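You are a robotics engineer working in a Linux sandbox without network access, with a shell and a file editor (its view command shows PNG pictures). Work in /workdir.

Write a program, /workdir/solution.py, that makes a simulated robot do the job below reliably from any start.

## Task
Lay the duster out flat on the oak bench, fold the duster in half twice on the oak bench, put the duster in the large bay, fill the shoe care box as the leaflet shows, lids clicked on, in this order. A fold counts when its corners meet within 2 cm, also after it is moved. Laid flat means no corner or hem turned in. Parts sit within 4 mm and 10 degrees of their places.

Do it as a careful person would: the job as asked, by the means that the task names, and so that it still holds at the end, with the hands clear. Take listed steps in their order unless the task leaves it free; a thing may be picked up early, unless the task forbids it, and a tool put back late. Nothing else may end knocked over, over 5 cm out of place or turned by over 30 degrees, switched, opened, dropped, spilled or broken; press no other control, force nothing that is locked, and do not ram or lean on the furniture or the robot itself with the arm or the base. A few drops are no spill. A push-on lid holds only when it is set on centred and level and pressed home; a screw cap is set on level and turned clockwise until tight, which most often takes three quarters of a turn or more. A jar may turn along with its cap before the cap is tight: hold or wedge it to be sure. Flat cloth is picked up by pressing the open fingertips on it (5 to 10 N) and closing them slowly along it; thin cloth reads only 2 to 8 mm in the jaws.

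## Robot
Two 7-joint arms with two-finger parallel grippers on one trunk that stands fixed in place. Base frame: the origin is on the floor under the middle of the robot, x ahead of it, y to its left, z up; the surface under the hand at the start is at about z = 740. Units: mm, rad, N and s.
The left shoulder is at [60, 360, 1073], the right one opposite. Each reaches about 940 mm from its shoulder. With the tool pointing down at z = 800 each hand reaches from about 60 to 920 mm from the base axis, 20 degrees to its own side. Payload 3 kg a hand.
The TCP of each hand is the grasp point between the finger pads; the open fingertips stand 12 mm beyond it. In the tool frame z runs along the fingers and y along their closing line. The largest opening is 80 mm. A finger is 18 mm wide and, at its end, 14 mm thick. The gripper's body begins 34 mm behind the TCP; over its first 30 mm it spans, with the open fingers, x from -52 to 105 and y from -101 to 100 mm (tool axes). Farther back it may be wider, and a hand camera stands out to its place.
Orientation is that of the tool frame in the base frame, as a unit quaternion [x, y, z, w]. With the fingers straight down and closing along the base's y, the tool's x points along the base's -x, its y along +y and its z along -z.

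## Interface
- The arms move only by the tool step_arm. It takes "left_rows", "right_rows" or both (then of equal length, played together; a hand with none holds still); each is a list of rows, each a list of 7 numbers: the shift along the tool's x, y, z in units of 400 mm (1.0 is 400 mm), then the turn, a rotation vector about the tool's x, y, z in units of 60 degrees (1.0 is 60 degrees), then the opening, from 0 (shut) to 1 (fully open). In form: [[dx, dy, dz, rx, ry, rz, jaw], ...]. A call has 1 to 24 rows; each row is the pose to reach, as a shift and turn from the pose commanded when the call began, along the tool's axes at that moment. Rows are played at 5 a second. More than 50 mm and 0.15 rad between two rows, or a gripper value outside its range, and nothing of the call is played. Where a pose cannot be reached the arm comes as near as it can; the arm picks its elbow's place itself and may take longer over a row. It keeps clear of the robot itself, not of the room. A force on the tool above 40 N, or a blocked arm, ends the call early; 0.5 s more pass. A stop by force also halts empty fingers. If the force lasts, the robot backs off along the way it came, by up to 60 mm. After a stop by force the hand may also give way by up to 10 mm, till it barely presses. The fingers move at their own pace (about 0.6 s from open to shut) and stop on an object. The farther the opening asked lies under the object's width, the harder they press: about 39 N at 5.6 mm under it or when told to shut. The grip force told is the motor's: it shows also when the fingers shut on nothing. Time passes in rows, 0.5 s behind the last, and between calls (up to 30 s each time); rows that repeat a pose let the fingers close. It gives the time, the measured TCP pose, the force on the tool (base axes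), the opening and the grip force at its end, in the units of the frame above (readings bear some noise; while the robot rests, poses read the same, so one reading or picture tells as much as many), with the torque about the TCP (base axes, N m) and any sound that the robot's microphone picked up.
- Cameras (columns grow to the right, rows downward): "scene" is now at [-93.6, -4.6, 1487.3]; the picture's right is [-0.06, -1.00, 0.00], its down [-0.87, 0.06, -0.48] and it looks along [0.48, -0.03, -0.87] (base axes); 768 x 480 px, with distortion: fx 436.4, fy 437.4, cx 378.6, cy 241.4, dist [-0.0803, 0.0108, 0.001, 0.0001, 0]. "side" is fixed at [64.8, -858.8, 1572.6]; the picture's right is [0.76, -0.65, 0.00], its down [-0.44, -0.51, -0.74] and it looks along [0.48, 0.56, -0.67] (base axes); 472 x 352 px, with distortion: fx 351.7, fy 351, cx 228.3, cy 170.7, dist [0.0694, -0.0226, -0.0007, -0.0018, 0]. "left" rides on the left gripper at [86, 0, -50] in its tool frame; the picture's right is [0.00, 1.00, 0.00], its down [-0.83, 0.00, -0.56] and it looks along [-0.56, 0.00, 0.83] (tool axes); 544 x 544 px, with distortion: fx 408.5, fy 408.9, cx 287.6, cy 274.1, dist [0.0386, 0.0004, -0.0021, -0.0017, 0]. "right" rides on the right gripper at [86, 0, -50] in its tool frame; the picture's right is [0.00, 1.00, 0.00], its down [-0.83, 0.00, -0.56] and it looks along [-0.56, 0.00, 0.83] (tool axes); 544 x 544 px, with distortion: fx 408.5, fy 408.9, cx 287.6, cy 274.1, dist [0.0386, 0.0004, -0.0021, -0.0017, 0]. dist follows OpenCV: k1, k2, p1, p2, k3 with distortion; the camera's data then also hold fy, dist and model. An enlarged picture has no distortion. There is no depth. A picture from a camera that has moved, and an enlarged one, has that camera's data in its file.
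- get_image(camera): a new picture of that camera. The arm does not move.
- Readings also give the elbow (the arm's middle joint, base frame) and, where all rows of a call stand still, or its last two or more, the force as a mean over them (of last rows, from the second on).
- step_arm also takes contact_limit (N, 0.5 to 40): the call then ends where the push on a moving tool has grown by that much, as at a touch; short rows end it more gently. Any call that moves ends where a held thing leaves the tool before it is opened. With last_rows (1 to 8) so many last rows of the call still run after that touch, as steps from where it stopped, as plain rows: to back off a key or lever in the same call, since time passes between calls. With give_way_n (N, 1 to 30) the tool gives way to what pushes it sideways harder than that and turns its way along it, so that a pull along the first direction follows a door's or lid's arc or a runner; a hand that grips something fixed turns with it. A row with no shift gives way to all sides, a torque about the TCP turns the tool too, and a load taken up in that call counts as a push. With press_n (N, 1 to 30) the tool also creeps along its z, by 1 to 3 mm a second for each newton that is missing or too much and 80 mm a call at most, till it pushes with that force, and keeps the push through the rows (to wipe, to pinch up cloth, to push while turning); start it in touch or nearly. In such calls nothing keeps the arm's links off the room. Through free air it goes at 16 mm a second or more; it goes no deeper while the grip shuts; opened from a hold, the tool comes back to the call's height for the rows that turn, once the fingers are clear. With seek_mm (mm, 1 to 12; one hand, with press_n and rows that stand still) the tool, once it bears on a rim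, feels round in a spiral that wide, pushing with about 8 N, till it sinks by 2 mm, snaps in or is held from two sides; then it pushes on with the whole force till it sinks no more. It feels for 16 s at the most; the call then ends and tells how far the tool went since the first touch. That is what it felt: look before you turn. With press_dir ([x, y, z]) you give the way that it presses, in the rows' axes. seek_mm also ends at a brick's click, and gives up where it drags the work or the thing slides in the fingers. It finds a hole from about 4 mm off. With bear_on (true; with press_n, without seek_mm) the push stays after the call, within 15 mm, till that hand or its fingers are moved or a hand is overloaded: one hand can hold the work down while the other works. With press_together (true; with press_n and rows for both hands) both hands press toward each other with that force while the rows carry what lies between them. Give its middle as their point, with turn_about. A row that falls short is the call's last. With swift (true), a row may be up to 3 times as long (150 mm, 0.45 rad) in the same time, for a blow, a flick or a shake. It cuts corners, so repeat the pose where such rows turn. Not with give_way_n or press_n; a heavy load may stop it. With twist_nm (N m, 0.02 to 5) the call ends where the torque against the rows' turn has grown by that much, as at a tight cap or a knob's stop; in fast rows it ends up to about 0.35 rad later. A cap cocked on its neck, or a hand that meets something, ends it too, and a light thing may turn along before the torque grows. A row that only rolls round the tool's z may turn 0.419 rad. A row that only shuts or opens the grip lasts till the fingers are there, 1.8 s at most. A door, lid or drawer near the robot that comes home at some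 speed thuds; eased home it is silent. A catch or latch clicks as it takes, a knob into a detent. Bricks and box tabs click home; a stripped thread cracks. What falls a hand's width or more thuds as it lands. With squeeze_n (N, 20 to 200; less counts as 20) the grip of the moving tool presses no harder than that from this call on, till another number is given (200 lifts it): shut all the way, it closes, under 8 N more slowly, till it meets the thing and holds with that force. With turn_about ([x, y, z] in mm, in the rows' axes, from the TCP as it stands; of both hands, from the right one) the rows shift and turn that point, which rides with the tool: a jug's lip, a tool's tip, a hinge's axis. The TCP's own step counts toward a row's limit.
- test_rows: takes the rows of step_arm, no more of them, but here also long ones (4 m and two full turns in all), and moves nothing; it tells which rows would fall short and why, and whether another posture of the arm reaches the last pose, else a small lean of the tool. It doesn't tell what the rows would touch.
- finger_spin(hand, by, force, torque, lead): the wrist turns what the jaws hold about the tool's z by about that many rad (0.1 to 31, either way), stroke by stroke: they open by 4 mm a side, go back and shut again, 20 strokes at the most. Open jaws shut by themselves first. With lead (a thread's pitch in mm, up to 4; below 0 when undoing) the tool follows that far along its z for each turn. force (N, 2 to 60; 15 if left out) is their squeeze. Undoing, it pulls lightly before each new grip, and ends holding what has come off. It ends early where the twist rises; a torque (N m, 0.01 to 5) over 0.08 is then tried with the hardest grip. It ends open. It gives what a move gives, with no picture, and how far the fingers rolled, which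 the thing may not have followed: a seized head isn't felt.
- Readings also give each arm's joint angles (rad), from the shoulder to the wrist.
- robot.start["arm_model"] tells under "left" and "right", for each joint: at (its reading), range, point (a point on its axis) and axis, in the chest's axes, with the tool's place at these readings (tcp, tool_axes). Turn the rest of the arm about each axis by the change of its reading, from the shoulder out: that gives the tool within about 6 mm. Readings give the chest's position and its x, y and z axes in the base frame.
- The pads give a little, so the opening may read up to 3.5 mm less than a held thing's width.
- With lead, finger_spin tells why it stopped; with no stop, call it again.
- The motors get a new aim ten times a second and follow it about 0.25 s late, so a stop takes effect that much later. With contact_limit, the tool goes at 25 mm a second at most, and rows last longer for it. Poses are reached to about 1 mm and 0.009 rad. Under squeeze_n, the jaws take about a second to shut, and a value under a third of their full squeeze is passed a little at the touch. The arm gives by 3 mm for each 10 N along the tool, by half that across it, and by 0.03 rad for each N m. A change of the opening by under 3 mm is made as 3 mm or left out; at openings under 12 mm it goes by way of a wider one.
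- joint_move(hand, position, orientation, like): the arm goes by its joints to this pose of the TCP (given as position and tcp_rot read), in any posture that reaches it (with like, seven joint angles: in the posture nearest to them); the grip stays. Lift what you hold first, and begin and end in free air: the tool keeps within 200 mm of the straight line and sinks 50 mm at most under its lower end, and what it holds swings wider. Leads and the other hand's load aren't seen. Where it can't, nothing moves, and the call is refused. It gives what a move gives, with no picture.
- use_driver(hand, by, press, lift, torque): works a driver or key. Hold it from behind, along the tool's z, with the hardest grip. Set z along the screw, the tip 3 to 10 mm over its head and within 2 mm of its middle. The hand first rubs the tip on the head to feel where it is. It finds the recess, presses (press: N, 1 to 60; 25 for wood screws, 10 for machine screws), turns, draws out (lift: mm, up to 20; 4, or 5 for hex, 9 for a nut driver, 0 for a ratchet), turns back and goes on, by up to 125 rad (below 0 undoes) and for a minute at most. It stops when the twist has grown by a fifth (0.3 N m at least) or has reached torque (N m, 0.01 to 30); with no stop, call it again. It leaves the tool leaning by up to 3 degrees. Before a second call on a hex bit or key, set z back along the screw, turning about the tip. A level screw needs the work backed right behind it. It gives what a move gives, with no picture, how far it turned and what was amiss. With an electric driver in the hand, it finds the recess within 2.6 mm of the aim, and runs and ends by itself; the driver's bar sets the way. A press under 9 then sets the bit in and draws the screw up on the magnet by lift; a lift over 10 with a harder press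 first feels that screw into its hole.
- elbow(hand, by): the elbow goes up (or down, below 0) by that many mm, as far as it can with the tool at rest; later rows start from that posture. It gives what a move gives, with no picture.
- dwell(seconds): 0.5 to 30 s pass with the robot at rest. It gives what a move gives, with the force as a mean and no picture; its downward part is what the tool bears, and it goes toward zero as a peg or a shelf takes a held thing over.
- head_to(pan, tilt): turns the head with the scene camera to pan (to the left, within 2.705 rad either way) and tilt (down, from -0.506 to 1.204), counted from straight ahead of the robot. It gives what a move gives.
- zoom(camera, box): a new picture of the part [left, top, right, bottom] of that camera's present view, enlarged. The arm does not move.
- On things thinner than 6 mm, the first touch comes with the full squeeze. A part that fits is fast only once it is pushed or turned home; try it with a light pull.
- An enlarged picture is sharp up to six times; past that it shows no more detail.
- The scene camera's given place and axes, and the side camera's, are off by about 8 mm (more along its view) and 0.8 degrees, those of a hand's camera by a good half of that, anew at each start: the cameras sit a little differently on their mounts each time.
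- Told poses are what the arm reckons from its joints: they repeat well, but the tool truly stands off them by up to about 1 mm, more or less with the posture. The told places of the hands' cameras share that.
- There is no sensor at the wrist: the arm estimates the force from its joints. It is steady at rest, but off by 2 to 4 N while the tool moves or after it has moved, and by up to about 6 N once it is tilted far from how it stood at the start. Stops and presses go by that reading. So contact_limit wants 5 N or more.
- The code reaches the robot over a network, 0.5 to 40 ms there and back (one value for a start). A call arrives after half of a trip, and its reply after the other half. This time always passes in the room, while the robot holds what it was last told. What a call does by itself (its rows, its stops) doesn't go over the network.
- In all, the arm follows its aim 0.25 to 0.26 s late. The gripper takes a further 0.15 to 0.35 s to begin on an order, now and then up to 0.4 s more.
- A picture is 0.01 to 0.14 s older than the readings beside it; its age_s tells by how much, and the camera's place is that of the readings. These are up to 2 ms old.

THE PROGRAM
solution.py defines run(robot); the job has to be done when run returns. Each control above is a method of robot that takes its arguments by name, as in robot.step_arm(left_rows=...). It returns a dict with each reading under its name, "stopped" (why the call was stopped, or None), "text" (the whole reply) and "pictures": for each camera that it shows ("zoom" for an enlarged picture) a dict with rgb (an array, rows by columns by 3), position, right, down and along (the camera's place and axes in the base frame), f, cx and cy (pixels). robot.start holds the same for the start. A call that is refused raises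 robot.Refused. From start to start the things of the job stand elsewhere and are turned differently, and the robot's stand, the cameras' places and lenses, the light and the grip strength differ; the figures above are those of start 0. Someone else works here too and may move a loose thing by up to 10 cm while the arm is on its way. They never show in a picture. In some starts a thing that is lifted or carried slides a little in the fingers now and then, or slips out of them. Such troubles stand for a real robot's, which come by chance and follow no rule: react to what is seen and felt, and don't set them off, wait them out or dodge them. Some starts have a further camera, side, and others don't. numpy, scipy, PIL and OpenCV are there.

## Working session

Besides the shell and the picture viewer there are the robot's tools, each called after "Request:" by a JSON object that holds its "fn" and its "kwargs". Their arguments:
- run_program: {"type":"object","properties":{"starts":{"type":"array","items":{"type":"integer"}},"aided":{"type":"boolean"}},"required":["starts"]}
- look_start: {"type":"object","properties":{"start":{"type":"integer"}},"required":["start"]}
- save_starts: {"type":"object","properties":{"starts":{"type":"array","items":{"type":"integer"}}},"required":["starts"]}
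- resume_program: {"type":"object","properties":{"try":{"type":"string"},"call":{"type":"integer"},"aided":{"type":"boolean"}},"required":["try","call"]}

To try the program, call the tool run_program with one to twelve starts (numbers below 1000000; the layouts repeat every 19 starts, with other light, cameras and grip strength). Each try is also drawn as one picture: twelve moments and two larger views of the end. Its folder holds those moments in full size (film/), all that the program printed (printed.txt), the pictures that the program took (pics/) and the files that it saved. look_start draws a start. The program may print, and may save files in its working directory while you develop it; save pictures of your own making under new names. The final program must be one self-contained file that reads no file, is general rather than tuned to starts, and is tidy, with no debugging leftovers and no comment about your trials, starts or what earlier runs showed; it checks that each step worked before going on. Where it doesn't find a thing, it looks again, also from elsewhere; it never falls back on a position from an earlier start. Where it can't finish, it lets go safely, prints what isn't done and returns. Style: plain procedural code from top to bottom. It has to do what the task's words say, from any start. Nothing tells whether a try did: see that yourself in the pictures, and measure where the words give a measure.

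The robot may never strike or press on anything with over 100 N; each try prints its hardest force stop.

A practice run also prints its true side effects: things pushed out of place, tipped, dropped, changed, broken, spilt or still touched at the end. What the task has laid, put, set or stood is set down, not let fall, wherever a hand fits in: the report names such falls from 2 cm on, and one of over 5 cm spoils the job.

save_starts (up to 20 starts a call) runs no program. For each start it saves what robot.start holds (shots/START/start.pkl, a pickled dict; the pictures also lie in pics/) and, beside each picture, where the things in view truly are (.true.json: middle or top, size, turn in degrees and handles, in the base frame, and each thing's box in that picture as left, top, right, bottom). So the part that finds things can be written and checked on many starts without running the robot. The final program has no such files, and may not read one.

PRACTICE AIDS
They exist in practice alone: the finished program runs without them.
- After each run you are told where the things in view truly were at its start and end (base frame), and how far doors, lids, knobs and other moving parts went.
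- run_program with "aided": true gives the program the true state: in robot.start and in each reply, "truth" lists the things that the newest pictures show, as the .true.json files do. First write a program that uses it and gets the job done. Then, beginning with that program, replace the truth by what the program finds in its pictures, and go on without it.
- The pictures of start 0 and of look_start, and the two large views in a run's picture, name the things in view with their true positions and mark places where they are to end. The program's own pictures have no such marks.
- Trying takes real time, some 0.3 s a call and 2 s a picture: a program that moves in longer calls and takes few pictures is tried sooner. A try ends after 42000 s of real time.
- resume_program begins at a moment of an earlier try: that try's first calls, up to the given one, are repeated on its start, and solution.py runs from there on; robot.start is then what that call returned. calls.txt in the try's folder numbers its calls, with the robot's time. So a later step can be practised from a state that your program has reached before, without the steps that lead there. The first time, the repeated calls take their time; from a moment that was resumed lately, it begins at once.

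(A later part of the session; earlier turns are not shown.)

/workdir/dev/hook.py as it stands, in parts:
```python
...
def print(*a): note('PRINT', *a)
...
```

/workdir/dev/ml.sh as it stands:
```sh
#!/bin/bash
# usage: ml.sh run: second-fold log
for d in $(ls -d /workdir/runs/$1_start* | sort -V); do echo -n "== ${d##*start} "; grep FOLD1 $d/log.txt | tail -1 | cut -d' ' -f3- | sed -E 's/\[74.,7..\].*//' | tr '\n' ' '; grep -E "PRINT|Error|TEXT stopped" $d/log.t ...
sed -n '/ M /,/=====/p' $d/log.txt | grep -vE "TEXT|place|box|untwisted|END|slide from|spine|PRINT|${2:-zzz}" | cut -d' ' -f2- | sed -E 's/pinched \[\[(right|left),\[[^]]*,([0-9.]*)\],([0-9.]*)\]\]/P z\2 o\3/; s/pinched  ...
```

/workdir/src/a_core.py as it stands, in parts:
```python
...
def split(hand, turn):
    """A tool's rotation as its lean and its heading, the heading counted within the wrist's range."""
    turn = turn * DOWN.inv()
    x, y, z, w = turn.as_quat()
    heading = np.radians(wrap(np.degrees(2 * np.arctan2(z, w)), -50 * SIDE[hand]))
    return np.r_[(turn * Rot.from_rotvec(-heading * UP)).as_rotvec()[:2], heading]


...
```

```bash
cd /workdir && dev/ml.sh 061 2>&1 | cut -c1-260; cat dev/hook.py
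```

```text
== 342 L[-4,-5,1] R[1,-8,2] PRINT Stopped the first fold is not even;M 0 15 true-est 2.5; closed1 [2[-114,-19,1],B[111,-25,6]]; closed2 [2[-116,-18,1],B[108,-26,7]]; P 2.7 3.1; hang [2[9,-19,51],B[11,-27,54]]; [2.7,3.1]; landed2 [2[110,-17,8],B[109,-25,10]]; F
  FOLD1 L[-4,-5,1] R[1,-8,2][741,748] [[135,292,153,299],16,-1]
  
== 343 L[17,5,1] R[-1,1,5] PRINT Stopped the first fold is not even;M 0 15 true-est 2.6; closed1 [2[-112,-18,1],B[111,-25,6]]; closed2 [2[-112,-14,1],B[114,-20,8]]; P 11.3 4.1; hang [2[10,-20,50],B[15,-18,49]]; [4.1,4.1]; landed2 [2[114,-16,9],B[115,-16,13]]; 
  FOLD1 L[17,5,1] R[-1,1,5][741,749] [[130,293,133,295],17,-1]
  
== 344 L[10,0,2] R[13,3,2]   TEXT stopped in row 2 (right hand): the held thing left th;M 0 15 true-est 1.2; closed1 [2[-113,-11,1],B[113,-24,6]]; closed2 [2[-114,-10,1],B[102,-31,6]]; P 3.8 3.4; hang [2[2,-15,48],B[9,-31,61]]; [3.8,3.4]; landed2 [2[108,-15,8]
  FOLD1 L[10,0,2] R[13,3,2][741,748] [[305,135,298,134],10,-5]
  M 10 0 true-est -7.2; closed1 [T[106,-14,2],3[119,-11,1],2[-114,-22,8],B[-120,-23,11]]
  closed2 [T[100,-18,2],3[118,-13,1],2[-112,-19,8],B[-117,-19,11]]
  P 4.3 4.8; hang [T[20,-16,54],3[22,-14,36],2[11,-6,39],B[3,-13,41]]
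  [4.3,4.8]; landed2 [T[100,-26,4],3[118,-22,3],2[109,-10,1],B[104,-18,1]]
  S18/18[[-17,-4,1],[-14,4,-2],[-9,12,-2]] (163,152,168,126],10,180]
  S18/18[[-17,-5,1],[-14,4,-2],[-10,11,-2]] (149,142,162,153],7,89]
  P z760.2 o3.4; bay S21/21[[-21,0,2],[-6,-3,-4],[-3,3,-3]]
  
== 345 L[7,-4,1] R[10,0,3]   TEXT stopped in row 1 (left hand): the held thing left the;M 0 15 true-est 1.9; closed1 [2[-112,-18,1],B[110,-26,7]]; closed2 [2[-114,-15,1],B[110,-28,8]]; P 3.8 3.8; hang [2[6,-16,49],B[10,-27,50]]; [3.8,3.8]; landed2 [2[112,-15,8
  FOLD1 L[7,-4,1] R[10,0,3][741,749] [[303,133,294,141],13,-2]
  M 10 8 true-est -0.79; closed1 [T[104,-15,2],3[112,-10,1],2[-120,-11,7],B[-120,-16,14]]
  closed2 [T[100,-19,2],3[104,-15,1],2[-124,-1,7],B[-120,-7,14]]
  P 4.9 7.0; hang [T[10,-11,63],3[7,-12,50],2[6,4,32],B[-4,-8,42]]
  [4.7,7.0]; landed2 [T[100,-19,4],3[106,-18,4],2[123,4,1],B[110,-10,1]]
  S32/32[[-6,0,0],[4,8,-3],[18,20,-3]] (154,149,172,132],17,175]
  S32/32[[-6,-2,0],[3,8,-3],[16,20,-3]] (146,153,165,144],17,78]
  P z760.3 o2.2; P z761.1 o2.0; P z755.3 o2.2; bay S32/32[[-12,0,1],[0,7,-2],[15,17,0]]; 
== 346 L[6,-1,2] R[8,0,3] PRINT Stopped the first fold has come apart;M 0 15 true-est 0.68; closed1 [2[-111,-17,1],B[113,-26,7]]; closed2 [2[-111,-16,1],B[108,-27,7]]; P 3.2 3.2; hang [2[6,-16,52],B[14,-25,53]]; [3.2,3.2]; landed2 [2[109,-18,8],B[110,-26,11]];
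  FOLD1 L[6,-1,2] R[8,0,3][741,749] [[299,136,293,136],16,-7]
  FOLD1 L[6,-1,2] R[8,0,3][741,749] [[298,132,292,133],18,-7]
  
== 347 L[1,9,1] R[6,-1,3] M 0 15 true-est 2.1; closed1 [2[-113,-14,1],B[113,-24,6]]; closed2 [2[-116,-10,1],B[113,-21,6]]; P 3.4 3.4; hang [2[8,-13,48],B[16,-18,51]]; [3.4,3.4]; landed2 [2[111,-14,8],B[111,-20,11]]; FOLD1 L[10,-1,1] R[0,-7,3][742,748] [[134,29
  FOLD1 L[1,9,1] R[6,-1,3][742,748] [[298,135,297,134],14,-4]
  M 10 8 true-est -5.1; closed1 [T[108,-27,3],3[113,-31,1],2[-110,-36,8],B[-113,-39,12]]
  closed2 [T[110,-25,2],3[128,-22,3],2[-110,-30,8],B[-114,-32,12]]
  P 3.1 3.9; hang [T[29,-31,63],3[16,-36,45],2[5,-26,49],B[0,-33,47]]
  [3.1,3.9]; landed2 [T[109,-33,5],3[119,-35,2],2[104,-28,3],B[104,-33,1]]
  S16/16[[-9,1,3],[-15,0,-1],[-15,5,1]] (156,140,166,133],8,187]
  S16/16[[-10,1,3],[-15,-1,-1],[-15,5,1]] (141,136,156,149],4,86]
  P z760.4 o1.8; P z758.1 o2.1; P z755.4 o2.1; bay S24/23[[-23,-1,3],[-18,-2,-2],[-20,3,0]]
  
== 348 L[6,1,2] R[9,1,4]   TEXT stopped in row 6 (left hand): the force on the tool p;M 0 15 true-est 0.33; closed1 [2[-112,-16,1],B[112,-26,8]]; closed2 [2[-115,-15,1],B[108,-28,9]]; P 3.6 4.0; hang [2[12,-15,49],B[21,-26,55]]; [3.6,4.0]; landed2 [2[113,-17,8
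  FOLD1 L[0,-5,2] R[1,-10,3][741,748] [[128,291,138,300],14,1]
  FOLD1 L[6,1,2] R[9,1,4][741,747] [[300,136,292,134],14,-1]
  M 10 0 true-est -2.5; closed1 [T[111,-20,3],3[124,-17,1],2[-110,-19,6],B[-114,-22,14]]
  closed2 [T[115,-18,3],3[128,-14,1],2[-112,-22,7],B[-116,-26,14]]
  P 4.0 4.0; hang [T[19,-23,69],3[11,-31,52],2[-2,-23,51],B[-9,-21,46]]
  [4.0,3.6]; landed2 [T[99,-35,4],3[111,-35,3],2[100,-30,1],B[103,-21,1]]
  S17/17[[-10,-1,1],[-10,13,-2],[-12,4,-2]] (161,133,156,134],9,185]
  S18/17[[-9,-1,1],[-11,14,-2],[-12,5,-2]] (149,151,150,143],8,69]
  P z759.8 o2.0; P z761.5 o3.3; bay S20/20[[-20,-1,1],[-4,8,-3],[-14,5,-1]]
  
== 349 L[7,-1,1] R[8,2,1] M 0 15 true-est 0.40; closed1 [2[-110,-14,1],B[111,-27,6]]; closed2 [2[-114,-11,1],B[98,-31,7]]; P 4.0 4.0; hang [2[11,-15,51],B[21,-24,57]]; [4.0,4.0]; landed2 [2[111,-15,9],B[108,-23,11]]; FOLD1 L[-1,-6,1] R[3,-8,1][741,750] [[131,2
  FOLD1 L[-1,-6,1] R[3,-8,1][741,750] [[130,295,135,300],14,1]
  FOLD1 L[7,-1,1] R[8,2,1][741,750] [[302,134,296,137],12,-1]
  M 10 8 true-est -2.2; closed1 [T[105,-11,2],3[114,-9,1],2[-110,-13,9],B[-117,-10,10]]
  closed2 [T[104,-6,2],3[115,-1,1],2[-113,-11,9],B[-117,-10,11]]
  P 5.0 5.0; hang [T[31,-9,69],3[36,-10,48],2[21,-10,48],B[13,-8,44]]
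  [5.0,5.0]; landed2 [T[101,-6,5],3[116,-1,5],2[111,1,2],B[108,-3,1]]
  S15/15[[-15,-4,0],[-9,-2,-4],[-6,2,-3]] (155,141,164,130],8,172]
  S15/15[[-14,-4,0],[-9,-2,-4],[-6,2,-3]] (146,149,161,145],11,65]
  P z759.4 o1.8; P z758.0 o2.9; bay S20/20[[-16,-5,-2],[4,-2,-6],[0,3,-4]]
  
== 351 L[8,-8,0] R[14,-4,7] M 0 15 true-est 2.1; closed1 [2[-113,-18,1],B[111,-24,7]]; closed2 [2[-114,-15,1],B[114,-24,8]]; P 3.7 3.7; hang [2[9,-14,47],B[14,-26,46]]; [3.7,3.7]; landed2 [2[112,-12,5],B[115,-27,11]]; FOLD1 L[-6,-8,1] R[-3,-15,6][741,745] [[14
  FOLD1 L[8,-8,0] R[14,-4,7][741,745] [[307,142,298,148],13,-1]
  M 10 0 true-est -0.29; closed1 [T[107,-15,1],3[116,-5,1],2[-109,-13,3],B[-118,-23,11]]
  closed2 [T[102,-16,1],3[117,-2,2],2[-115,-7,4],B[-121,-17,9]]
  P 3.3 4.8; hang [T[20,-12,63],3[17,4,42],2[10,-8,44],B[5,-24,44]]
  [3.3,4.8]; landed2 [T[100,-20,4],3[117,-5,5],2[105,-14,1],B[99,-37,1]]
  S37/37[[-15,-14,-2],[-18,-32,-5],[-11,-8,-5]] (152,163,172,144],19,180]
  S38/38[[-13,-14,-1],[-18,-33,-4],[-11,-9,-4]] (146,160,156,166],19,73]
  P z759.3 o1.9; P z757.7 o2.2; P z758.0 o3.3; bay S34/33[[-24,-13,-3],[-3,-33,-8],[-2,-6,-6]]
  
== 353 L[5,5,2] R[7,4,1]   TEXT stopped in row 2 (right hand): the held thing left th;M 0 15 true-est -0.58; closed1 [2[-106,-18,1],B[111,-26,5]]; closed2 [2[-109,-15,1],B[96,-31,7]]; P 3.4 3.2; hang [2[13,-17,56],B[14,-21,58]]; [3.4,3.2]; landed2 [2[106,-19,1
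  FOLD1 L[6,-5,2] R[5,-6,1][741,751] [[132,294,128,299],14,0]
  FOLD1 L[5,5,2] R[7,4,1][741,751] [[304,136,293,132],11,-1]
  M 10 8 true-est -0.73; closed1 [T[116,-15,3],3[124,-14,1],2[-117,-15,10],B[-120,-14,13]]
  closed2 [T[116,-12,3],3[124,-11,1],2[-116,-16,10],B[-118,-16,12]]
  P 3.9 7.1; hang [T[15,-14,55],3[13,2,32],2[-3,-11,45],B[-5,-8,43]]
  [3.7,7.1]; landed2 [T[107,-23,6],3[124,-8,6],2[107,-24,2],B[108,-19,1]]
  S24/23[[-16,-14,0],[-17,-11,-5],[-17,-16,-4]] (153,149,166,130],16,177]
  S23/23[[-14,-14,-2],[-16,-12,-6],[-16,-16,-5]] (145,153,156,128],16,68]
  P z763.2 o2.7; bay S20/19[[-11,-16,-5],[-6,-12,-9],[-8,-14,-9]]
  
== 354 L[-5,15,1] R[-3,-5,8] PRINT Stopped the first fold has come apart;M 0 15 true-est 2.2; closed1 [2[-115,-19,1],B[118,-20,7]]; closed2 [2[-114,-18,1],B[118,-16,8]]; P 4.5 3.2; hang [2[13,-16,49],B[21,-10,49]]; [4.5,3.2]; landed2 [2[108,-20,8],B[113,-17,15
  FOLD1 L[-5,15,1] R[-3,-5,8][741,748] [[298,138,295,133],16,-2]
  FOLD1 L[-5,15,1] R[-3,-5,8][741,748] [[294,134,295,129],15,-2]
  
== 357   TEXT stopped in row 2 (right hand): the force on the tool ;  TEXT stopped in row 2 (right hand): the force on the tool ;  TEXT stopped in row 2 (right hand): the force on the tool ;  TEXT stopped in row 2 (right hand): the force on the tool ;  TEXT st


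import os, re, sys, time, json, pickle, traceback
_log = open('log.txt', 'w')
_t0 = time.time()
NAME = {'tin': 'polish tin', 'lid': 'polish lid', 'brush': 'shining brush', 'dauber': 'polish dauber', 'fallen dauber': 'polish dauber'}
def _fmt(x):
    if isinstance(x, np.ndarray): x = x.tolist()
    if isinstance(x, (float, np.floating)): return ('%.2f' if abs(x) < 1 else '%.1f') % x
    if isinstance(x, (list, tuple)): return '[' + ','.join(_fmt(v) for v in x) + ']'
    return str(x)
def note(*a):
    _log.write('%d|%.0f ' % (_dev.calls, _dev.time) + ' '.join(_fmt(x) for x in a) + '\n'); _log.flush()
_dev = SimpleNamespace(calls=0, time=0, truth=[], pics=0)
def startno():
    m = re.search(r'start(\d+)', os.getcwd())
    return int(m.group(1)) if m else int(os.environ.get('MOCK', 0))
def true_things(name): return [x for x in _dev.truth if x['name'] == NAME.get(name, name)]
def truth(kind, near):
    t = true_things(kind)
    if not t: return ''
    t = min(t, key=lambda x: apart(x['centre'], near))
    return 'true-est ' + _fmt([t['centre'][0] - near[0], t['centre'][1] - near[1], t['foot_top_z'][1] - near[2]]) + ' tilt %s' % t['tilt']
def truth_box(pose, found):
    t = true_things('shoe care box')
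    if not t: return ''
    p = placed(from_box(pose[:3]), [*t[0]['centre'][:2], BENCH, wrap(t[0]['yaw'] + 90, now.box[3], 180)])[0]
    return 'true-est ' + _fmt((p - found[:3])[:2])
class _Wrap:
    def __init__(s, robot): s._r = robot; s.start = robot.start; s.Refused = robot.Refused
    def __getattr__(s, name):
        def call(**kw):
            r = getattr(s._r, name)(**kw); _dev.calls += 1; _dev.time = r.get('time', _dev.time)
            if r.get('pictures'):
                _dev.pics += 1
                t = r.get('truth'); _dev.truth = (t['things'] if isinstance(t, dict) else t) or []
            elif name != 'test_rows':
                extra = [l for l in r['text'].split('\n') if l and not l.startswith(('left_', 'right_', 'time', 'chest', 'head', 'left joints', 'right joints', 'stops so far')) and 'as much as was asked' not in l]
                if extra: note('  TEXT', ' / '.join(e[:230] for e in extra))
            return r
        return call
def note_save():
    pickle.dump({k: v for k, v in vars(now).items() if k not in ('robot', 'reading')}, open('state_%03d.pkl' % _dev.calls, 'wb'))
def _load(robot, f):
    vars(now).update(pickle.load(open('/workdir/runs/' + f, 'rb'))); now.robot, now.reading = robot, robot.start
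def _begin(robot):
    now.robot, now.reading, now.stowed, now.sideways = robot, robot.start, [], []
    now.turn = {hand: rotation(hand) for hand in HANDS}; now.jaw = {hand: 80 for hand in HANDS}
    now.mount = {camera: np.zeros(6) for camera in ('left', 'right', 'scene')}
def note_keep(name, pic):
    d = {k: v for k, v in pic.items() if isinstance(k, str)}; d['truth'] = _dev.truth
    pickle.dump(d, open('my_%03d%s.pkl' % (_dev.calls, name), 'wb'))
def note_corner(tag, p):
    d = true_things('duster')
    if not d: return note('corner', tag, p)
    c = np.array(d[0]['own_corners']); near = [i for i in range(4) if apart(c[i], p) < 40]
    note('corner', tag, p, 'true-est', ['c%d' % i + _fmt((c[i] - p).round().astype(int)) for i in near])
def _layers(d):
    c = np.array(d[0]['own_corners'], float)
    return c[[1, 2, 3, 0]]   # top, bottom, second, third
def _cloth():
    d = true_things('duster')
    if not d: return ''
    c = np.array(d[0]['own_corners']); pairs = [(i, j) for i in range(4) for j in range(i)]
    far = max(np.linalg.norm(c[i] - c[j]) for i, j in pairs); flat = max(apart(c[i], c[j]) for i, j in pairs); l = _layers(d)
    m = [1, -_dev.side, 1]
    if far < 80: return 'SPREAD %.0f/%.0f' % (far, flat) + _fmt((placed(l[:3] - l[3], [0, 0, 0, -_dev.yaw]) * m).round().astype(int)) + ' z%d' % l[3][2]
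    if d[0]['lies_open'] < 0.6 and apart(c[0], c[1]) < 70: return 'FOLD1 L' + _fmt(placed(c[1] - c[0], [0, 0, 0, -_dev.yaw])[0].round().astype(int)) + ' R' + _fmt(placed(c[2] - c[3], [0, 0, 0, -_dev.yaw])[0].round().astype(int)) + _fmt(c[[0, 3], 2].astype(int))
    return 'OPEN %s ' % d[0]['lies_open'] + _fmt(c.astype(int))
_dev.yaw = 0; _dev.side = 1
def note_sheet(s):
    if s is not None: _dev.yaw = s.yaw
    note(_cloth(), s and (s.sides.round().astype(int), round(s.stray), round(s.yaw)))
def note_cloth(tag):
    note_keep('d', close_up(now.duster, 240)); note(tag, _cloth())
def note_hand(hand, tag):
    note_keep(hand[0], picture(hand)); d = true_things('duster')
    if d:
        c = np.array(d[0]['own_corners']); p = at(position(hand), BENCH)
        c = _layers(d); note(tag, ['TB23'[i] + _fmt(((c[i] - p) * [-1, 1, 1]).round().astype(int)) for i in (0, 3, 2, 1) if apart(c[i], p) < 185])
def note_drop(hand, name, way):
    if (hand, *name) in _dev.drop:
        _dev.drop.remove((hand, *name)); p = at(position(hand), way[0][0][2]); share = 0.45 + 0.1 * (variant() % 5)
        a, b = p + (way[0][0] - p) * share, p + (way[0][0] - p) * (share + 0.2)
        go({hand: [(p, None, None), (a, None, None), (b, None, 40)]}, step=25); note('DROP', hand, name); way[:] = [(b, now.turn[hand], None)]
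def note_aim(name, offset):
    if not _dev.truth: return
    note_keep('a', picture('right')); t, b = true_things(name[0]), true_things('shoe care box')
    if not t or not b: return
    t = min(t, key=lambda x: np.linalg.norm(np.array(x['centre']) - position('right')))
    g = placed(from_box(home(name)[:3]), [*b[0]['centre'][:2], BENCH, wrap(b[0]['yaw'] + 90, now.box[3], 180)])[0]
    top = position('right') + rotation('right').apply(offset)
    note('AIM', name[0], placed([t['centre'][0] - g[0], t['centre'][1] - g[1], t['foot_top_z'][1] - top[2]], [0, 0, 0, -heading_of('right')])[0], 'tilt', t['tilt'], 'side', np.median(now.sideways or [0]))
_dev.drop = []
def variant(): return STARTS.index(startno()) if startno() in globals().get('STARTS', []) else 0
_run = globals().get('run')
def print(*a): note('PRINT', *a)
def run(robot):
    try: (globals().get('main') or _run)(_Wrap(robot))
    except Exception:
        note(traceback.format_exc())
    note('END real', time.time() - _t0)
```

```bash
cd /workdir && for s in 342 343 346 354 357; do echo "=== $s"; cut -c1-230 runs/061_start$s/log.txt | tail -22; done; cat src/d_outline.py
```

```text
=== 342
26|34 untwisted right [-0.03,-0.27,-0.02,2.3,-0.01,1.1,-0.04]
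26|34 mount [0.38,-5.5,-3.2] [-6.4,-0.67,14.3] 11 err 2.3
28|34 spot brush [55]
28|34 spot dauber [68,66]
28|34 found [550.4,-414.1,740.0,-4.7] [black,brown,cream] [black,cream] {('tin', 'black'): [471.5, 249.1, 766.1, 0.0], ('tin', 'brown'): [482.3, 398.4, 765.5, 0.0], ('tin', 'cream'): [476.9, 323.7, 765.8, 0.0], ('lid', 'brown'): [
32|45 corner tip [3.2,147.6,130.3,-172.6] [1.5,136.3] [503.5,-122.2,758.3] true-est [c0[1,-5,-1]]
35|49 pinched [[left,[493.5,-116.4,756.6],2.0]]
41|56 corner tip [1.7,101.2,51.6,150.2] [1.6,101.4] [432.0,-143.2,742.0] true-est [c3[0,1,-1]]
44|60 pinched [[right,[435.0,-125.0,753.5],2.3]]
47|67 span 262.3
58|84 OPEN 0.99 [[578,151,741],[289,152,741],[284,-142,746],[578,-132,741]] [[299,296,290,296],5,0]
58|84 M 0 15 true-est 2.5
63|95 closed1 [2[-114,-19,1],B[111,-25,6]]
66|97 closed2 [2[-116,-18,1],B[108,-26,7]]
66|97 pinched [[left,[430.3,137.8,763.2],2.7],[right,[429.5,-118.3,763.0],3.1]]
69|102 hang [2[9,-19,51],B[11,-27,54]]
69|102 [2.7,3.1]
71|107 landed2 [2[110,-17,8],B[109,-25,10]]
77|113 FOLD1 L[-4,-5,1] R[1,-8,2][741,748] [[137,294,158,302],17,-1]
77|113 FOLD1 L[-4,-5,1] R[1,-8,2][741,748] [[135,292,153,299],16,-1]
77|113 PRINT Stopped the first fold is not even
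77|113 END real 831.5
=== 343
25|32 untwisted right [-0.02,-0.27,-0.02,2.3,-0.00,1.1,-0.04]
25|32 mount [0.08,1.1,3.2] [-4.1,1.3,-6.5] 11 err 2.3
27|32 spot brush [61]
27|32 spot dauber [67,64]
27|32 found [608.3,-489.7,740.0,8.1] [black,brown,cream] [black,cream] {('tin', 'brown'): [561.2, 264.9, 766.0, 0.0], ('tin', 'black'): [561.5, 114.9, 765.9, 0.0], ('tin', 'cream'): [561.3, 189.9, 765.7, 0.0], ('lid', 'brown'): [6
31|43 corner tip [3.5,143.6,123.2,-172.0] [1.7,131.7] [601.7,-223.7,758.9] true-est [c0[2,-3,-2]]
34|48 pinched [[left,[592.9,-217.3,755.6],2.0]]
40|55 corner tip [2.2,108.6,59.4,156.7] [1.6,109.1] [543.6,-240.8,743.1] true-est [c3[-1,1,-2]]
43|59 pinched [[right,[543.7,-222.5,754.0],2.5]]
46|66 span 259.4
57|83 OPEN 0.98 [[676,37,741],[387,36,741],[385,-257,748],[676,-246,741]] [[297,294,291,296],6,1]
57|83 M 0 15 true-est 2.6
62|93 closed1 [2[-112,-18,1],B[111,-25,6]]
65|100 closed2 [2[-112,-14,1],B[114,-20,8]]
66|101 pinched [[left,[525.3,19.5,762.6],11.3],[right,[530.5,-233.6,763.6],4.1]]
69|105 hang [2[10,-20,50],B[15,-18,49]]
69|105 [4.1,4.1]
71|110 landed2 [2[114,-16,9],B[115,-16,13]]
77|117 FOLD1 L[17,5,1] R[-1,1,5][741,749] [[133,297,136,298],17,-1]
77|117 FOLD1 L[17,5,1] R[-1,1,5][741,749] [[130,293,133,295],17,-1]
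77|117 PRINT Stopped the first fold is not even
77|117 END real 824.2
=== 346
27|29 spot dauber [66,65]
27|29 found [597.8,-350.4,740.0,-6.8] [black,brown,cream] [black,cream] {('tin', 'black'): [508.9, 242.9, 765.9, 0.0], ('tin', 'brown'): [511.8, 392.1, 766.1, 0.0], ('tin', 'cream'): [510.3, 317.7, 765.5, 0.0], ('lid', 'black'): [
31|40 corner tip [1.5,146.1,127.9,-176.5] [1.4,136.5] [554.0,-75.5,757.8] true-est [c0[0,-2,-1]]
34|44 pinched [[left,[545.8,-70.1,755.6],1.6]]
40|50 corner tip [1.7,105.1,56.1,151.7] [1.6,106.3] [483.3,-93.0,743.5] true-est [c3[2,2,-3]]
43|54 pinched [[right,[484.0,-74.7,753.9],2.4]]
46|61 span 263.6
57|77 OPEN 0.99 [[629,160,741],[339,156,741],[338,-137,747],[628,-124,741]] [[296,294,291,295],6,1]
57|77 M 0 15 true-est 0.68
62|87 closed1 [2[-111,-17,1],B[113,-26,7]]
65|89 closed2 [2[-111,-16,1],B[108,-27,7]]
65|89 pinched [[left,[481.5,140.8,762.5],3.2],[right,[483.9,-112.2,763.3],3.2]]
68|94 hang [2[6,-16,52],B[14,-25,53]]
68|94 [3.2,3.2]
70|98 landed2 [2[109,-18,8],B[110,-26,11]]
76|105 FOLD1 L[-1,-6,2] R[-1,-9,3][741,748] [[147,292,139,301],11,1]
79|111 slide from 757.3 2.7 89.3
83|121 untwisted right [-0.02,-0.27,-0.02,2.3,-0.01,1.1,-0.03]
86|121 FOLD1 L[6,-1,2] R[8,0,3][741,749] [[299,136,293,136],16,-7]
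86|121 FOLD1 L[6,-1,2] R[8,0,3][741,749] [[298,132,292,133],18,-7]
86|121 PRINT Stopped the first fold has come apart
86|121 END real 824.4
=== 354
28|35 found [516.1,-476.1,740.0,-24.4] [black,brown,cream] [black,cream] {('tin', 'black'): [457.5, 122.9, 765.4, 0.0], ('tin', 'brown'): [467.4, 272.3, 766.0, 0.0], ('tin', 'cream'): [462.4, 197.9, 765.6, 0.0], ('lid', 'brown'): 
32|47 corner tip [2.5,146.5,129.5,-174.6] [1.7,135.6] [504.0,-223.1,757.9] true-est [c0[0,-4,-1]]
35|51 pinched [[left,[493.8,-217.2,756.5],1.8]]
41|58 corner tip [1.6,116.9,68.6,165.0] [1.7,116.9] [472.1,-236.9,742.0] true-est [c3[-2,0,-1]]
44|61 pinched [[right,[469.7,-217.7,753.6],2.4]]
47|69 span 263.0
58|86 OPEN 1.0 [[579,25,741],[288,31,741],[280,-263,747],[572,-260,741]] [[298,297,293,298],6,-1]
58|86 M 0 15 true-est 2.2
63|97 closed1 [2[-115,-19,1],B[118,-20,7]]
66|103 closed2 [2[-114,-18,1],B[118,-16,8]]
67|104 pinched [[left,[428.4,12.6,762.4],4.5],[right,[426.3,-243.5,763.8],3.2]]
70|109 hang [2[13,-16,49],B[21,-10,49]]
70|109 [4.5,3.2]
72|114 landed2 [2[108,-20,8],B[113,-17,15]]
76|122 untwisted left [-0.01,-0.27,-0.03,2.3,-0.01,1.1,-0.04]
79|122 FOLD1 L[15,5,1] R[-5,4,7][741,748] [[135,295,133,300],8,0]
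82|127 slide from 755.4 2.1 89.7
86|137 untwisted right [-0.04,-0.27,-0.00,2.3,0.00,1.1,-0.05]
89|137 FOLD1 L[-5,15,1] R[-3,-5,8][741,748] [[298,138,295,133],16,-2]
89|137 FOLD1 L[-5,15,1] R[-3,-5,8][741,748] [[294,134,295,129],15,-2]
89|137 PRINT Stopped the first fold has come apart
89|137 END real 960.4
=== 357
73|104   TEXT stopped in row 2 (right hand): the force on the tool passed its limit at 43 N (the readings are from after the stop); the commanded pose is now the measured one
73|104   miss right [0.84,0.18,26.6] 0.03
74|105 pinched [[right,[561.0,-98.5,782.6],0.00]]
80|114 corner tip [2.1,81.6,6.5,134.8] [1.4,92.5] [542.1,-104.8,762.7] true-est [c2[16,-1,-17]]
82|117   TEXT stopped in row 2 (right hand): the force on the tool passed its limit at 40 N (the readings are from after the stop); the commanded pose is now the measured one
82|117   miss right [-0.95,0.34,26.8] 0.01
83|118 pinched [[right,[556.5,-94.2,782.6],0.00]]
89|127 corner tip [5.0,92.9,36.5,136.0] [2.9,99.7] [546.0,-96.6,760.4] true-est [c2[16,5,-13]]
91|129   TEXT stopped in row 2 (right hand): the force on the tool passed its limit at 40 N (the readings are from after the stop); the commanded pose is now the measured one
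91|129   miss right [-0.32,-0.39,26.9] 0.00
92|131 pinched [[right,[553.3,-79.8,782.2],0.00]]
95|139 untwisted right [-0.02,-0.27,-0.02,2.3,-0.01,1.1,-0.04]
99|142 corner tip [3.4,93.2,41.5,137.2] [2.0,97.0] [546.4,-94.2,758.9] true-est [c2[16,5,-13]]
101|144   TEXT stopped in row 2 (right hand): the force on the tool passed its limit at 40 N (the readings are from after the stop); the commanded pose is now the measured one
101|144   miss right [0.00,-0.14,27.4] 0.01
102|146 pinched [[right,[551.0,-74.9,782.4],0.00]]
103|148   TEXT stopped in row 2 (right hand): the force on the tool passed its limit at 40 N (the readings are from after the stop); the commanded pose is now the measured one
103|148   miss right [-0.12,-0.63,-99.0] 0.00
104|149   TEXT stopped in row 1 (right hand): the force on the tool passed its limit at 40 N (the readings are from after the stop); the commanded pose is now the measured one
104|149   miss right [30.8,304.9,-297.1] 0.58
104|149 PRINT Stopped a hand ran into something
104|149 END real 1093.7


# ---------------------------------------------------------------- seeing the duster

DUSTER = 294.0  # the length of its hems


def orange(pic, points):
    """Above zero where a point has the duster's colour: pinker than oak in its sheen, deeper in its folds."""
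    bright, red, yellow = np.moveaxis(tones_at(pic, points), -1, 0)
    sheen = red - 0.2 * yellow + 0.25 * bright - 0.045
    deep = (red + 0.4 * yellow + 0.38 * np.maximum(bright, -1.0) - 0.25) / 3
    overexposed = np.where(bright + red + pic['oak'][:2].sum() > 5.53, (yellow - 0.1) / 2, -1)
    return np.where(in_view(pic, points), np.clip(np.max([sheen, deep, overexposed], axis=0), -0.06, 0.3), -0.06)


def behind_box(pic, points):
    rim_high = points + (pic['at'] - points) * (BENCH + 36 - points[..., 2:]) / (pic['at'][2] - points[..., 2:])
    return np.any([(np.abs(from_box(p))[..., :2] < [163, 108]).all(-1) for p in (points, rim_high)], axis=0)


def cloth_mask(pic, points, strict):
    """Where the duster shows. Strictly, a sharp edge has to part it from wood that is tinted by its light."""
    score = orange(pic, points)
    mask = ndimage.gaussian_filter(np.minimum(score, 0.06), 0.8) > 0
    if not strict or mask.sum() < 2500:
        return mask
    score = ndimage.gaussian_filter(score, 1.0)
    sure = ndimage.binary_erosion(score > 0.35 * np.percentile(score[mask], 70), iterations=2)
    seeds = np.where(sure, 2, ndimage.binary_erosion(score < -0.01, border_value=1)).astype(np.int32)
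    colours = cv2.GaussianBlur(tones_at(pic, points), (0, 0), 0.7) * [50, 260, 120] + [128, 60, 80]
    return cv2.watershed(np.clip(colours, 0, 255).astype(np.uint8), seeds) == 2


def outline(pic, centre, reach, z=2.0, strict=False, beside_box=True):
    """The duster's outline as it shows on a level plane: a point for each mm, anticlockwise; else None."""
    points = plane(centre[0] - reach, centre[0] + reach, centre[1] - reach, centre[1] + reach, BENCH + z, 1)
    disc = cv2.getStructuringElement(cv2.MORPH_ELLIPSE, (7, 7))
    mask = cloth_mask(pic, points, strict)
    mask[[0, -1]] = mask[:, [0, -1]] = False
    if beside_box:
        mask &= ~behind_box(pic, points)
    mask = ndimage.binary_fill_holes(cv2.morphologyEx(mask.astype(np.uint8), cv2.MORPH_CLOSE, disc)).astype(np.uint8)
    core = largest_patch(cv2.morphologyEx(mask, cv2.MORPH_OPEN, disc, iterations=3)).astype(np.uint8)
    if core.sum() < 2500:
        return None
    mask &= cv2.dilate(core, disc, iterations=5)
    rim = max(cv2.findContours(mask, cv2.RETR_EXTERNAL, cv2.CHAIN_APPROX_NONE)[0], key=len)[:, 0]
    rim = ndimage.gaussian_filter1d(points[rim[:, 1], rim[:, 0]], 1.0, axis=0, mode='wrap')
    along = np.r_[0, np.cumsum(np.linalg.norm(np.diff(rim, axis=0), axis=1))]
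    return np.stack([np.interp(np.arange(along[-1]), along, v) for v in rim.T], 1)


def line_through(points):
    """A point and the direction of the straight line that most of the points follow, in their order."""
    dx, dy, x, y = cv2.fitLine(points[:, :2].astype(np.float32), cv2.DIST_L1, 0, 0.01, 0.001)[:, 0]
    way = np.array([dx, dy, 0.0])
    return np.array([x, y, points[0, 2]], float), way * np.sign(way @ (points[-1] - points[0]))


def crossing(a, b):
    (p, u), (q, v) = a, b
    return p + u * np.cross(q - p, v)[2] / np.cross(u, v)[2]


def hem(rim, p, way, begin, end, within=20):
    """The line that an outline follows near a stretch of the line from p along a bearing; else None."""
    along, across = (rim - p) @ unit(way), (rim - p) @ unit(way + 90)
    aligned_with = np.abs((np.roll(rim, -3, 0) - np.roll(rim, 3, 0)) @ unit(way)) > 4.5
    near = np.flatnonzero((along > begin) & (along < end) & (np.abs(across) < within) & aligned_with)
    return line_through(rim[near[np.argsort(along[near])]]) if len(near) > 0.45 * (end - begin) else None


def tips(rim):
    """An outline's points that may be corners, with the bearings of their hems and how far from square they are."""
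    ahead, behind = np.roll(rim, -14, 0) - rim, rim - np.roll(rim, 14, 0)
    bend = np.degrees(np.arctan2(np.cross(behind, ahead)[:, 2], (behind * ahead).sum(1)))
    found = []
    for i in np.flatnonzero((bend > 50) & (bend == ndimage.maximum_filter1d(bend, 25, mode='wrap'))):
        sides = [np.take(rim, i + way * np.arange(4, 26), 0, mode='wrap') for way in (1, -1)]
        lines = [line_through(side) for side in sides]
        angle = wrap(bearing(lines[1][1]) - bearing(lines[0][1]), 180)
        if 35 < angle < 135 and apart(crossing(*lines), rim[i]) < 7:
            crooked = sum(np.abs(np.cross(side - p, way)[:, 2]).mean() for side, (p, way) in zip(sides, lines))
            found.append(SimpleNamespace(
                at=crossing(*lines), hems=[bearing(way) for _, way in lines], inward=bearing(lines[0][1]) + angle / 2,
                flaw=abs(angle - 90) / 15 + 2 * crooked + apart(crossing(*lines), rim[i]) / 2))
    return found


def sheet(rim, yaw=0.0):
    """An outline as four straight sides, anticlockwise from the near right corner for one who faces along yaw.

    Gives the corners, the sides' lengths and how far the outline strays from them; None if it has no such sides.
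    """
    middle, size, turn = cv2.minAreaRect(rim[:, :2].astype(np.float32))
    yaw = wrap(turn, yaw, 90)
    size = np.array(size[::-1] if round((yaw - turn) / 90) % 2 else size)
    rough = placed(np.c_[size / 2 * [[-1, -1], [1, -1], [1, 1], [-1, 1]], np.zeros(4)], [*middle, rim[0, 2], yaw])
    lines = [hem(rim, rough[i], yaw + 90 * i, 0.12 * size[i % 2], 0.88 * size[i % 2]) for i in range(4)]
    if any(line is None for line in lines):
        return None
    corners = np.array([crossing(lines[i - 1], lines[i]) for i in range(4)])
    inside = np.min([np.cross(way, rim - p)[:, 2] for p, way in lines], axis=0)
    return SimpleNamespace(
        corners=corners, middle=corners.mean(0), stray=float(np.abs(inside).max()),
        sides=np.array([apart(corners[i], corners[i - 3]) for i in range(4)]),
        yaw=yaw + np.mean([wrap(bearing(way) - yaw - 90 * i) for i, (_, way) in enumerate(lines)]))


def look_at_duster(z=2.0):
    """A picture and the duster's outline in it, looked for where it was last and then all round."""
    for pic, reach in zip(views(now.duster, 240), (240, 330, 330)):
        rim = outline(pic, now.duster, reach, z)
        note_keep('s', pic)
        if rim is not None and np.abs(rim - now.duster)[:, :2].max() < reach - 4:
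            now.duster = (rim.min(0) + rim.max(0)) / 2
            return pic, rim
    raise Stuck('the duster is not in sight')


def folded_as(length, width, z, yaw=0.0):
    """The duster's four sides if it lies on the bench as a rectangle of about this size and height; else None."""
    look_at_bench()
    pic, rim = look_at_duster(z)
    for rim in (rim, outline(pic, now.duster, 240, z, strict=True)):
        shape = None if rim is None else sheet(rim, yaw)
        note_sheet(shape)
        if shape and np.abs(shape.sides - [length, width] * 2).max() < 3 + 4 * z and shape.stray < 5 + 2.5 * z:
            return shape
    return None


def duster_in_bay():
    """Whether the duster shows as a small square within the bay's walls."""
    bay = placed(BAY, now.box)[0]
    for pic in views(bay, 240):
        rim = outline(pic, bay, 220, 16, strict=True, beside_box=False)
        note_keep('s', pic)
        if rim is not None:
            rim = from_box(rim) - BAY
            note('bay', _cloth(), rim.min(0)[:2], rim.max(0)[:2])
            if (np.abs(rim[:, :2]) < [102, 108]).all() and np.ptp(rim[:, :2], axis=0).min() > 115:
                return True
    return False
```

```bash
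cd /workdir
cat tmp/z.py; cat src/a_core.py
```

```text
exec(open('/workdir/dev/off.py').read())
import re
run = sys.argv[1]; ims = []
for k in sys.argv[3:]:
    log = open(f'runs/{run}_start{k}/log.txt').read()
    for tag in sys.argv[2].split(','):
        m = re.search(r'^(\d+)\|\d+ ' + tag, log, re.M)
        fs = glob.glob(f'runs/{run}_start{k}/my_{int(m.group(1)):03d}[rl].pkl') if m else []
        im = load(fs[0])['rgb'][335:544, 190:386, ::-1].copy() if fs else np.zeros((209, 196, 3), np.uint8)
        im = cv2.resize(im, None, fx=1.3, fy=1.3, interpolation=cv2.INTER_CUBIC)
        im = (255 * (im / 255.0) ** 0.6).astype(np.uint8)
        cv2.putText(im, k + tag[-1], (3, 14), 0, 0.5, (255, 255, 0), 1, cv2.LINE_AA); ims.append(im)
cv2.imwrite('tmp/m.png', np.vstack([np.hstack(ims[i:i + 6]) for i in range(0, len(ims), 6)]))
"""Folds the duster, lays it in the shoe care box and fills the box as its leaflet shows.

Lengths are in mm in the robot's base frame, angles in degrees. A thing's pose is (x, y, z, yaw).
A hand's heading is the way it faces: its camera is behind, and its fingers close across that way.
"""
from types import SimpleNamespace

import cv2
import numpy as np
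from scipy import ndimage
from scipy.optimize import least_squares
from scipy.spatial.transform import Rotation as Rot

BENCH = 740.0
HANDS = ('left', 'right')
SIDE = {'left': 1, 'right': -1}
SHOULDER = {'left': np.array([60.0, 360.0, 1073.0]), 'right': np.array([60.0, -360.0, 1073.0])}
DOWN = Rot.from_quat([0, 1, 0, 0])
UP = np.array([0.0, 0.0, 1.0])
COLOURS = ('black', 'brown', 'cream')

now = SimpleNamespace()  # the robot, its last readings and what has been found so far


class Stuck(Exception):
    """A step that could not be done."""


# ---------------------------------------------------------------- geometry

def unit(degrees):
    return np.array([np.cos(np.radians(degrees)), np.sin(np.radians(degrees)), 0.0])


def bearing(v):
    return float(np.degrees(np.arctan2(v[1], v[0])))


def wrap(degrees, centre=0.0, span=360.0):
    return (degrees - centre + span / 2) % span - span / 2 + centre


def at(p, z):
    return np.array([p[0], p[1], z], float)


def apart(p, q):
    """Distance as seen from above."""
    return float(np.hypot(p[0] - q[0], p[1] - q[1]))


def facing(heading, pitch=0.0):
    """Tool pointing down; a positive pitch swings the fingers forward."""
    return Rot.from_euler('ZY', [heading, -pitch], degrees=True) * DOWN


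def placed(points, poses, shift=1):
    """Points of a thing's own frame in the base frame, for one pose or many."""
    poses = np.asarray(poses, float)[..., None, :]
    c, s = np.cos(np.radians(poses[..., 3])), np.sin(np.radians(poses[..., 3]))
    x, y, z = np.atleast_2d(np.asarray(points, float)).T
    return np.stack([c * x - s * y, s * x + c * y, z + 0 * c], -1) + shift * poses[..., :3]


def grid(pose, reach, steps):
    axes = [c + np.arange(-round(r / s), round(r / s) + 1) * s for c, r, s in zip(pose, reach, steps)]
    return np.stack(np.meshgrid(*axes, indexing='ij'), -1)


# ---------------------------------------------------------------- moving

def position(hand):
    return np.array(now.reading[hand + '_position'], float)


def rotation(hand):
    return Rot.from_quat(now.reading[hand + '_tcp_rot'])


def opening(hand):
    return now.reading[hand + '_opening']


def force(hand):
    return np.array(now.reading[hand + '_contact_force'], float)


def split(hand, turn):
    """A tool's rotation as its lean and its heading, the heading counted within the wrist's range."""
    turn = turn * DOWN.inv()
    x, y, z, w = turn.as_quat()
    heading = np.radians(wrap(np.degrees(2 * np.arctan2(z, w)), -50 * SIDE[hand]))
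    return np.r_[(turn * Rot.from_rotvec(-heading * UP)).as_rotvec()[:2], heading]


def heading_of(hand):
    return float(np.degrees(split(hand, now.turn[hand])[2]))


def joined(v):
    return Rot.from_rotvec([v[0], v[1], 0]) * Rot.from_rotvec(v[2] * UP) * DOWN


def play(paths, **options):
    """Plays each hand's list of (position, rotation, opening); tells whether all of it was played."""
    for i in range(0, len(next(iter(paths.values()))), 24):
        rows = {}
        for hand, path in paths.items():
            back = now.turn[hand].inv()
            rows[hand + '_rows'] = [
                [*(back.apply(p - position(hand)) / 400).tolist(),
                 *((back * turn).as_rotvec() / np.radians(60)).tolist(), float(np.clip(jaw / 80, 0, 1))]
                for p, turn, jaw in path[i:i + 24]]
        now.reading = now.robot.step_arm(**rows, **options)
        whole = not now.reading['stopped'] and 'out of reach' not in now.reading['text']
        for hand, path in paths.items():
            p, turn, now.jaw[hand] = path[i:i + 24][-1]
            astray = (rotation(hand).inv() * turn).magnitude() > (0.06 if 'press_n' in options else 0.02)
            now.turn[hand] = turn if whole and not astray else rotation(hand)
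            if (astray or np.linalg.norm(position(hand) - p) > 6) and not options: note('  miss', hand, position(hand) - p, (rotation(hand).inv() * turn).magnitude())
        if not whole:
            return False
    return True


def go(ways, step=45.0, **options):
    """Takes hands together through waypoints (position, rotation, opening); None keeps what was before."""
    paths = {hand: [] for hand in ways}
    last = {hand: (position(hand), now.turn[hand], now.jaw[hand]) for hand in ways}
    for stage in zip(*ways.values()):
        goal = {hand: tuple(old if new is None else new for old, new in zip(last[hand], point))
                for hand, point in zip(ways, stage)}
        begin, end = ({hand: np.r_[pose[hand][0], split(hand, pose[hand][1])] for hand in ways} for pose in (last, goal))
        rows = 1 + int(max(max(np.linalg.norm(d[:3]) / step, np.linalg.norm(d[3:]) / 0.14)
                           for d in (end[hand] - begin[hand] for hand in ways)))
        for hand in ways:
            paths[hand] += [(v[:3], joined(v[3:]), goal[hand][2]) for v in np.linspace(begin[hand], end[hand], rows + 1)[1:]]
        last = goal
    return play(paths, **options)


def together(*stages):
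    """Stages, each with a waypoint for every hand, as the hands' ways."""
    return {hand: [stage[hand] for stage in stages] for hand in stages[0]}


def move(hand, p=None, turn=None, jaw=None, **options):
    return go({hand: [(p, turn, jaw)]}, **options)


def stay(hands, rows, jaw=None, **options):
    """Keeps hands where they are for some rows."""
    return play({hand: [(position(hand), now.turn[hand], now.jaw[hand] if jaw is None else jaw)] * rows
                 for hand in hands}, **options)


def rise(hands, by, jaw=None):
    return go({hand: [(position(hand) + by * UP, None, jaw)] for hand in hands})


def untwist(hand, p=None, turn=None):
    """Takes an arm to a pose, or leaves its hand where it is, in the posture with the elbow on top."""
    p, turn = position(hand) if p is None else p, now.turn[hand] if turn is None else turn
    like = [0, 0, 0, 2.2, 0, 1, float(split(hand, turn)[2])]
    try:
        now.reading = now.robot.joint_move(hand=hand, position=np.asarray(p, float).tolist(),
                                           orientation=turn.as_quat().tolist(), like=like)
    except now.robot.Refused as refusal:
        note('refused', refusal)
        return False
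    now.turn[hand] = turn if (rotation(hand).inv() * turn).magnitude() < 0.02 else rotation(hand)
    note('untwisted', hand, now.reading[hand + '_joint angles'])
    return True


def travel(ways, step=45.0):
    """A move through free air that has to arrive; an arm that falls short goes on alone."""
    if go(ways, step):
        return
    if now.reading['stopped'] and 'left the tool' not in now.reading['text']:
        raise Stuck('a hand ran into something')
    for hand, way in ways.items():
        p, turn, jaw = (next((point[i] for point in way[::-1] if point[i] is not None), None) for i in range(3))
        if not move(hand, p, turn, jaw) and not (untwist(hand) and move(hand, p, turn, jaw)):
            raise Stuck('the %s hand does not get where it should' % hand)


def leaned(hand, p, turn):
    """The rotation, tipped as far as the arm needs it to reach a place far from its shoulder."""
    way = at(np.subtract(p, SHOULDER[hand]), 0)
    out = np.arcsin(np.clip((np.linalg.norm(way) - 784) / 200, 0, 0.5))
    return Rot.from_rotvec(np.cross(way, UP) / np.linalg.norm(way) * out) * turn


def park(*hands):
    """Lifts hands and draws them aside, out of the head camera's view of the bench."""
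    travel({hand: [(at(position(hand), max(position(hand)[2], BENCH + 150)), None, None),
                   ([520, 380 * SIDE[hand], BENCH + 340], facing(0), None)] for hand in hands})
    for hand in hands:
        if abs(now.reading[hand + '_joint angles'][2]) > 0.3:
            untwist(hand)
```

```bash
cd /workdir && sed -i "s|m = re.search(r'^(\\\\d+)\\\\|\\\\d+ ' + tag, log, re.M)|m = (list(re.finditer(r'^(\\\\d+)\\\\\|\\\\d+ ' + tag, log, re.M)) or [None])[int(os.environ.get('K', -1))]|" tmp/z.py; python3 - <<'E'
s=open('/workdir/tmp/z.py').read()
if 'finditer' not in s:
    s=s.replace("m = re.search(r'^(\\d+)\\|\\d+ ' + tag, log, re.M)","m = (list(re.finditer(r'^(\\d+)\\|\\d+ ' + tag, log, re.M)) or [None])[int(os.environ.get('K', -1))]")
    open('/workdir/tmp/z.py','w').write(s)
print(s.split('\n')[5])
E
python3 tmp/z.py 061 closed1,closed2,hang 344 345 347 348 349 351 353 353
```

```text
    for tag in sys.argv[2].split(','):sed: -e expression #1, char 56: unknown option to 's'
```

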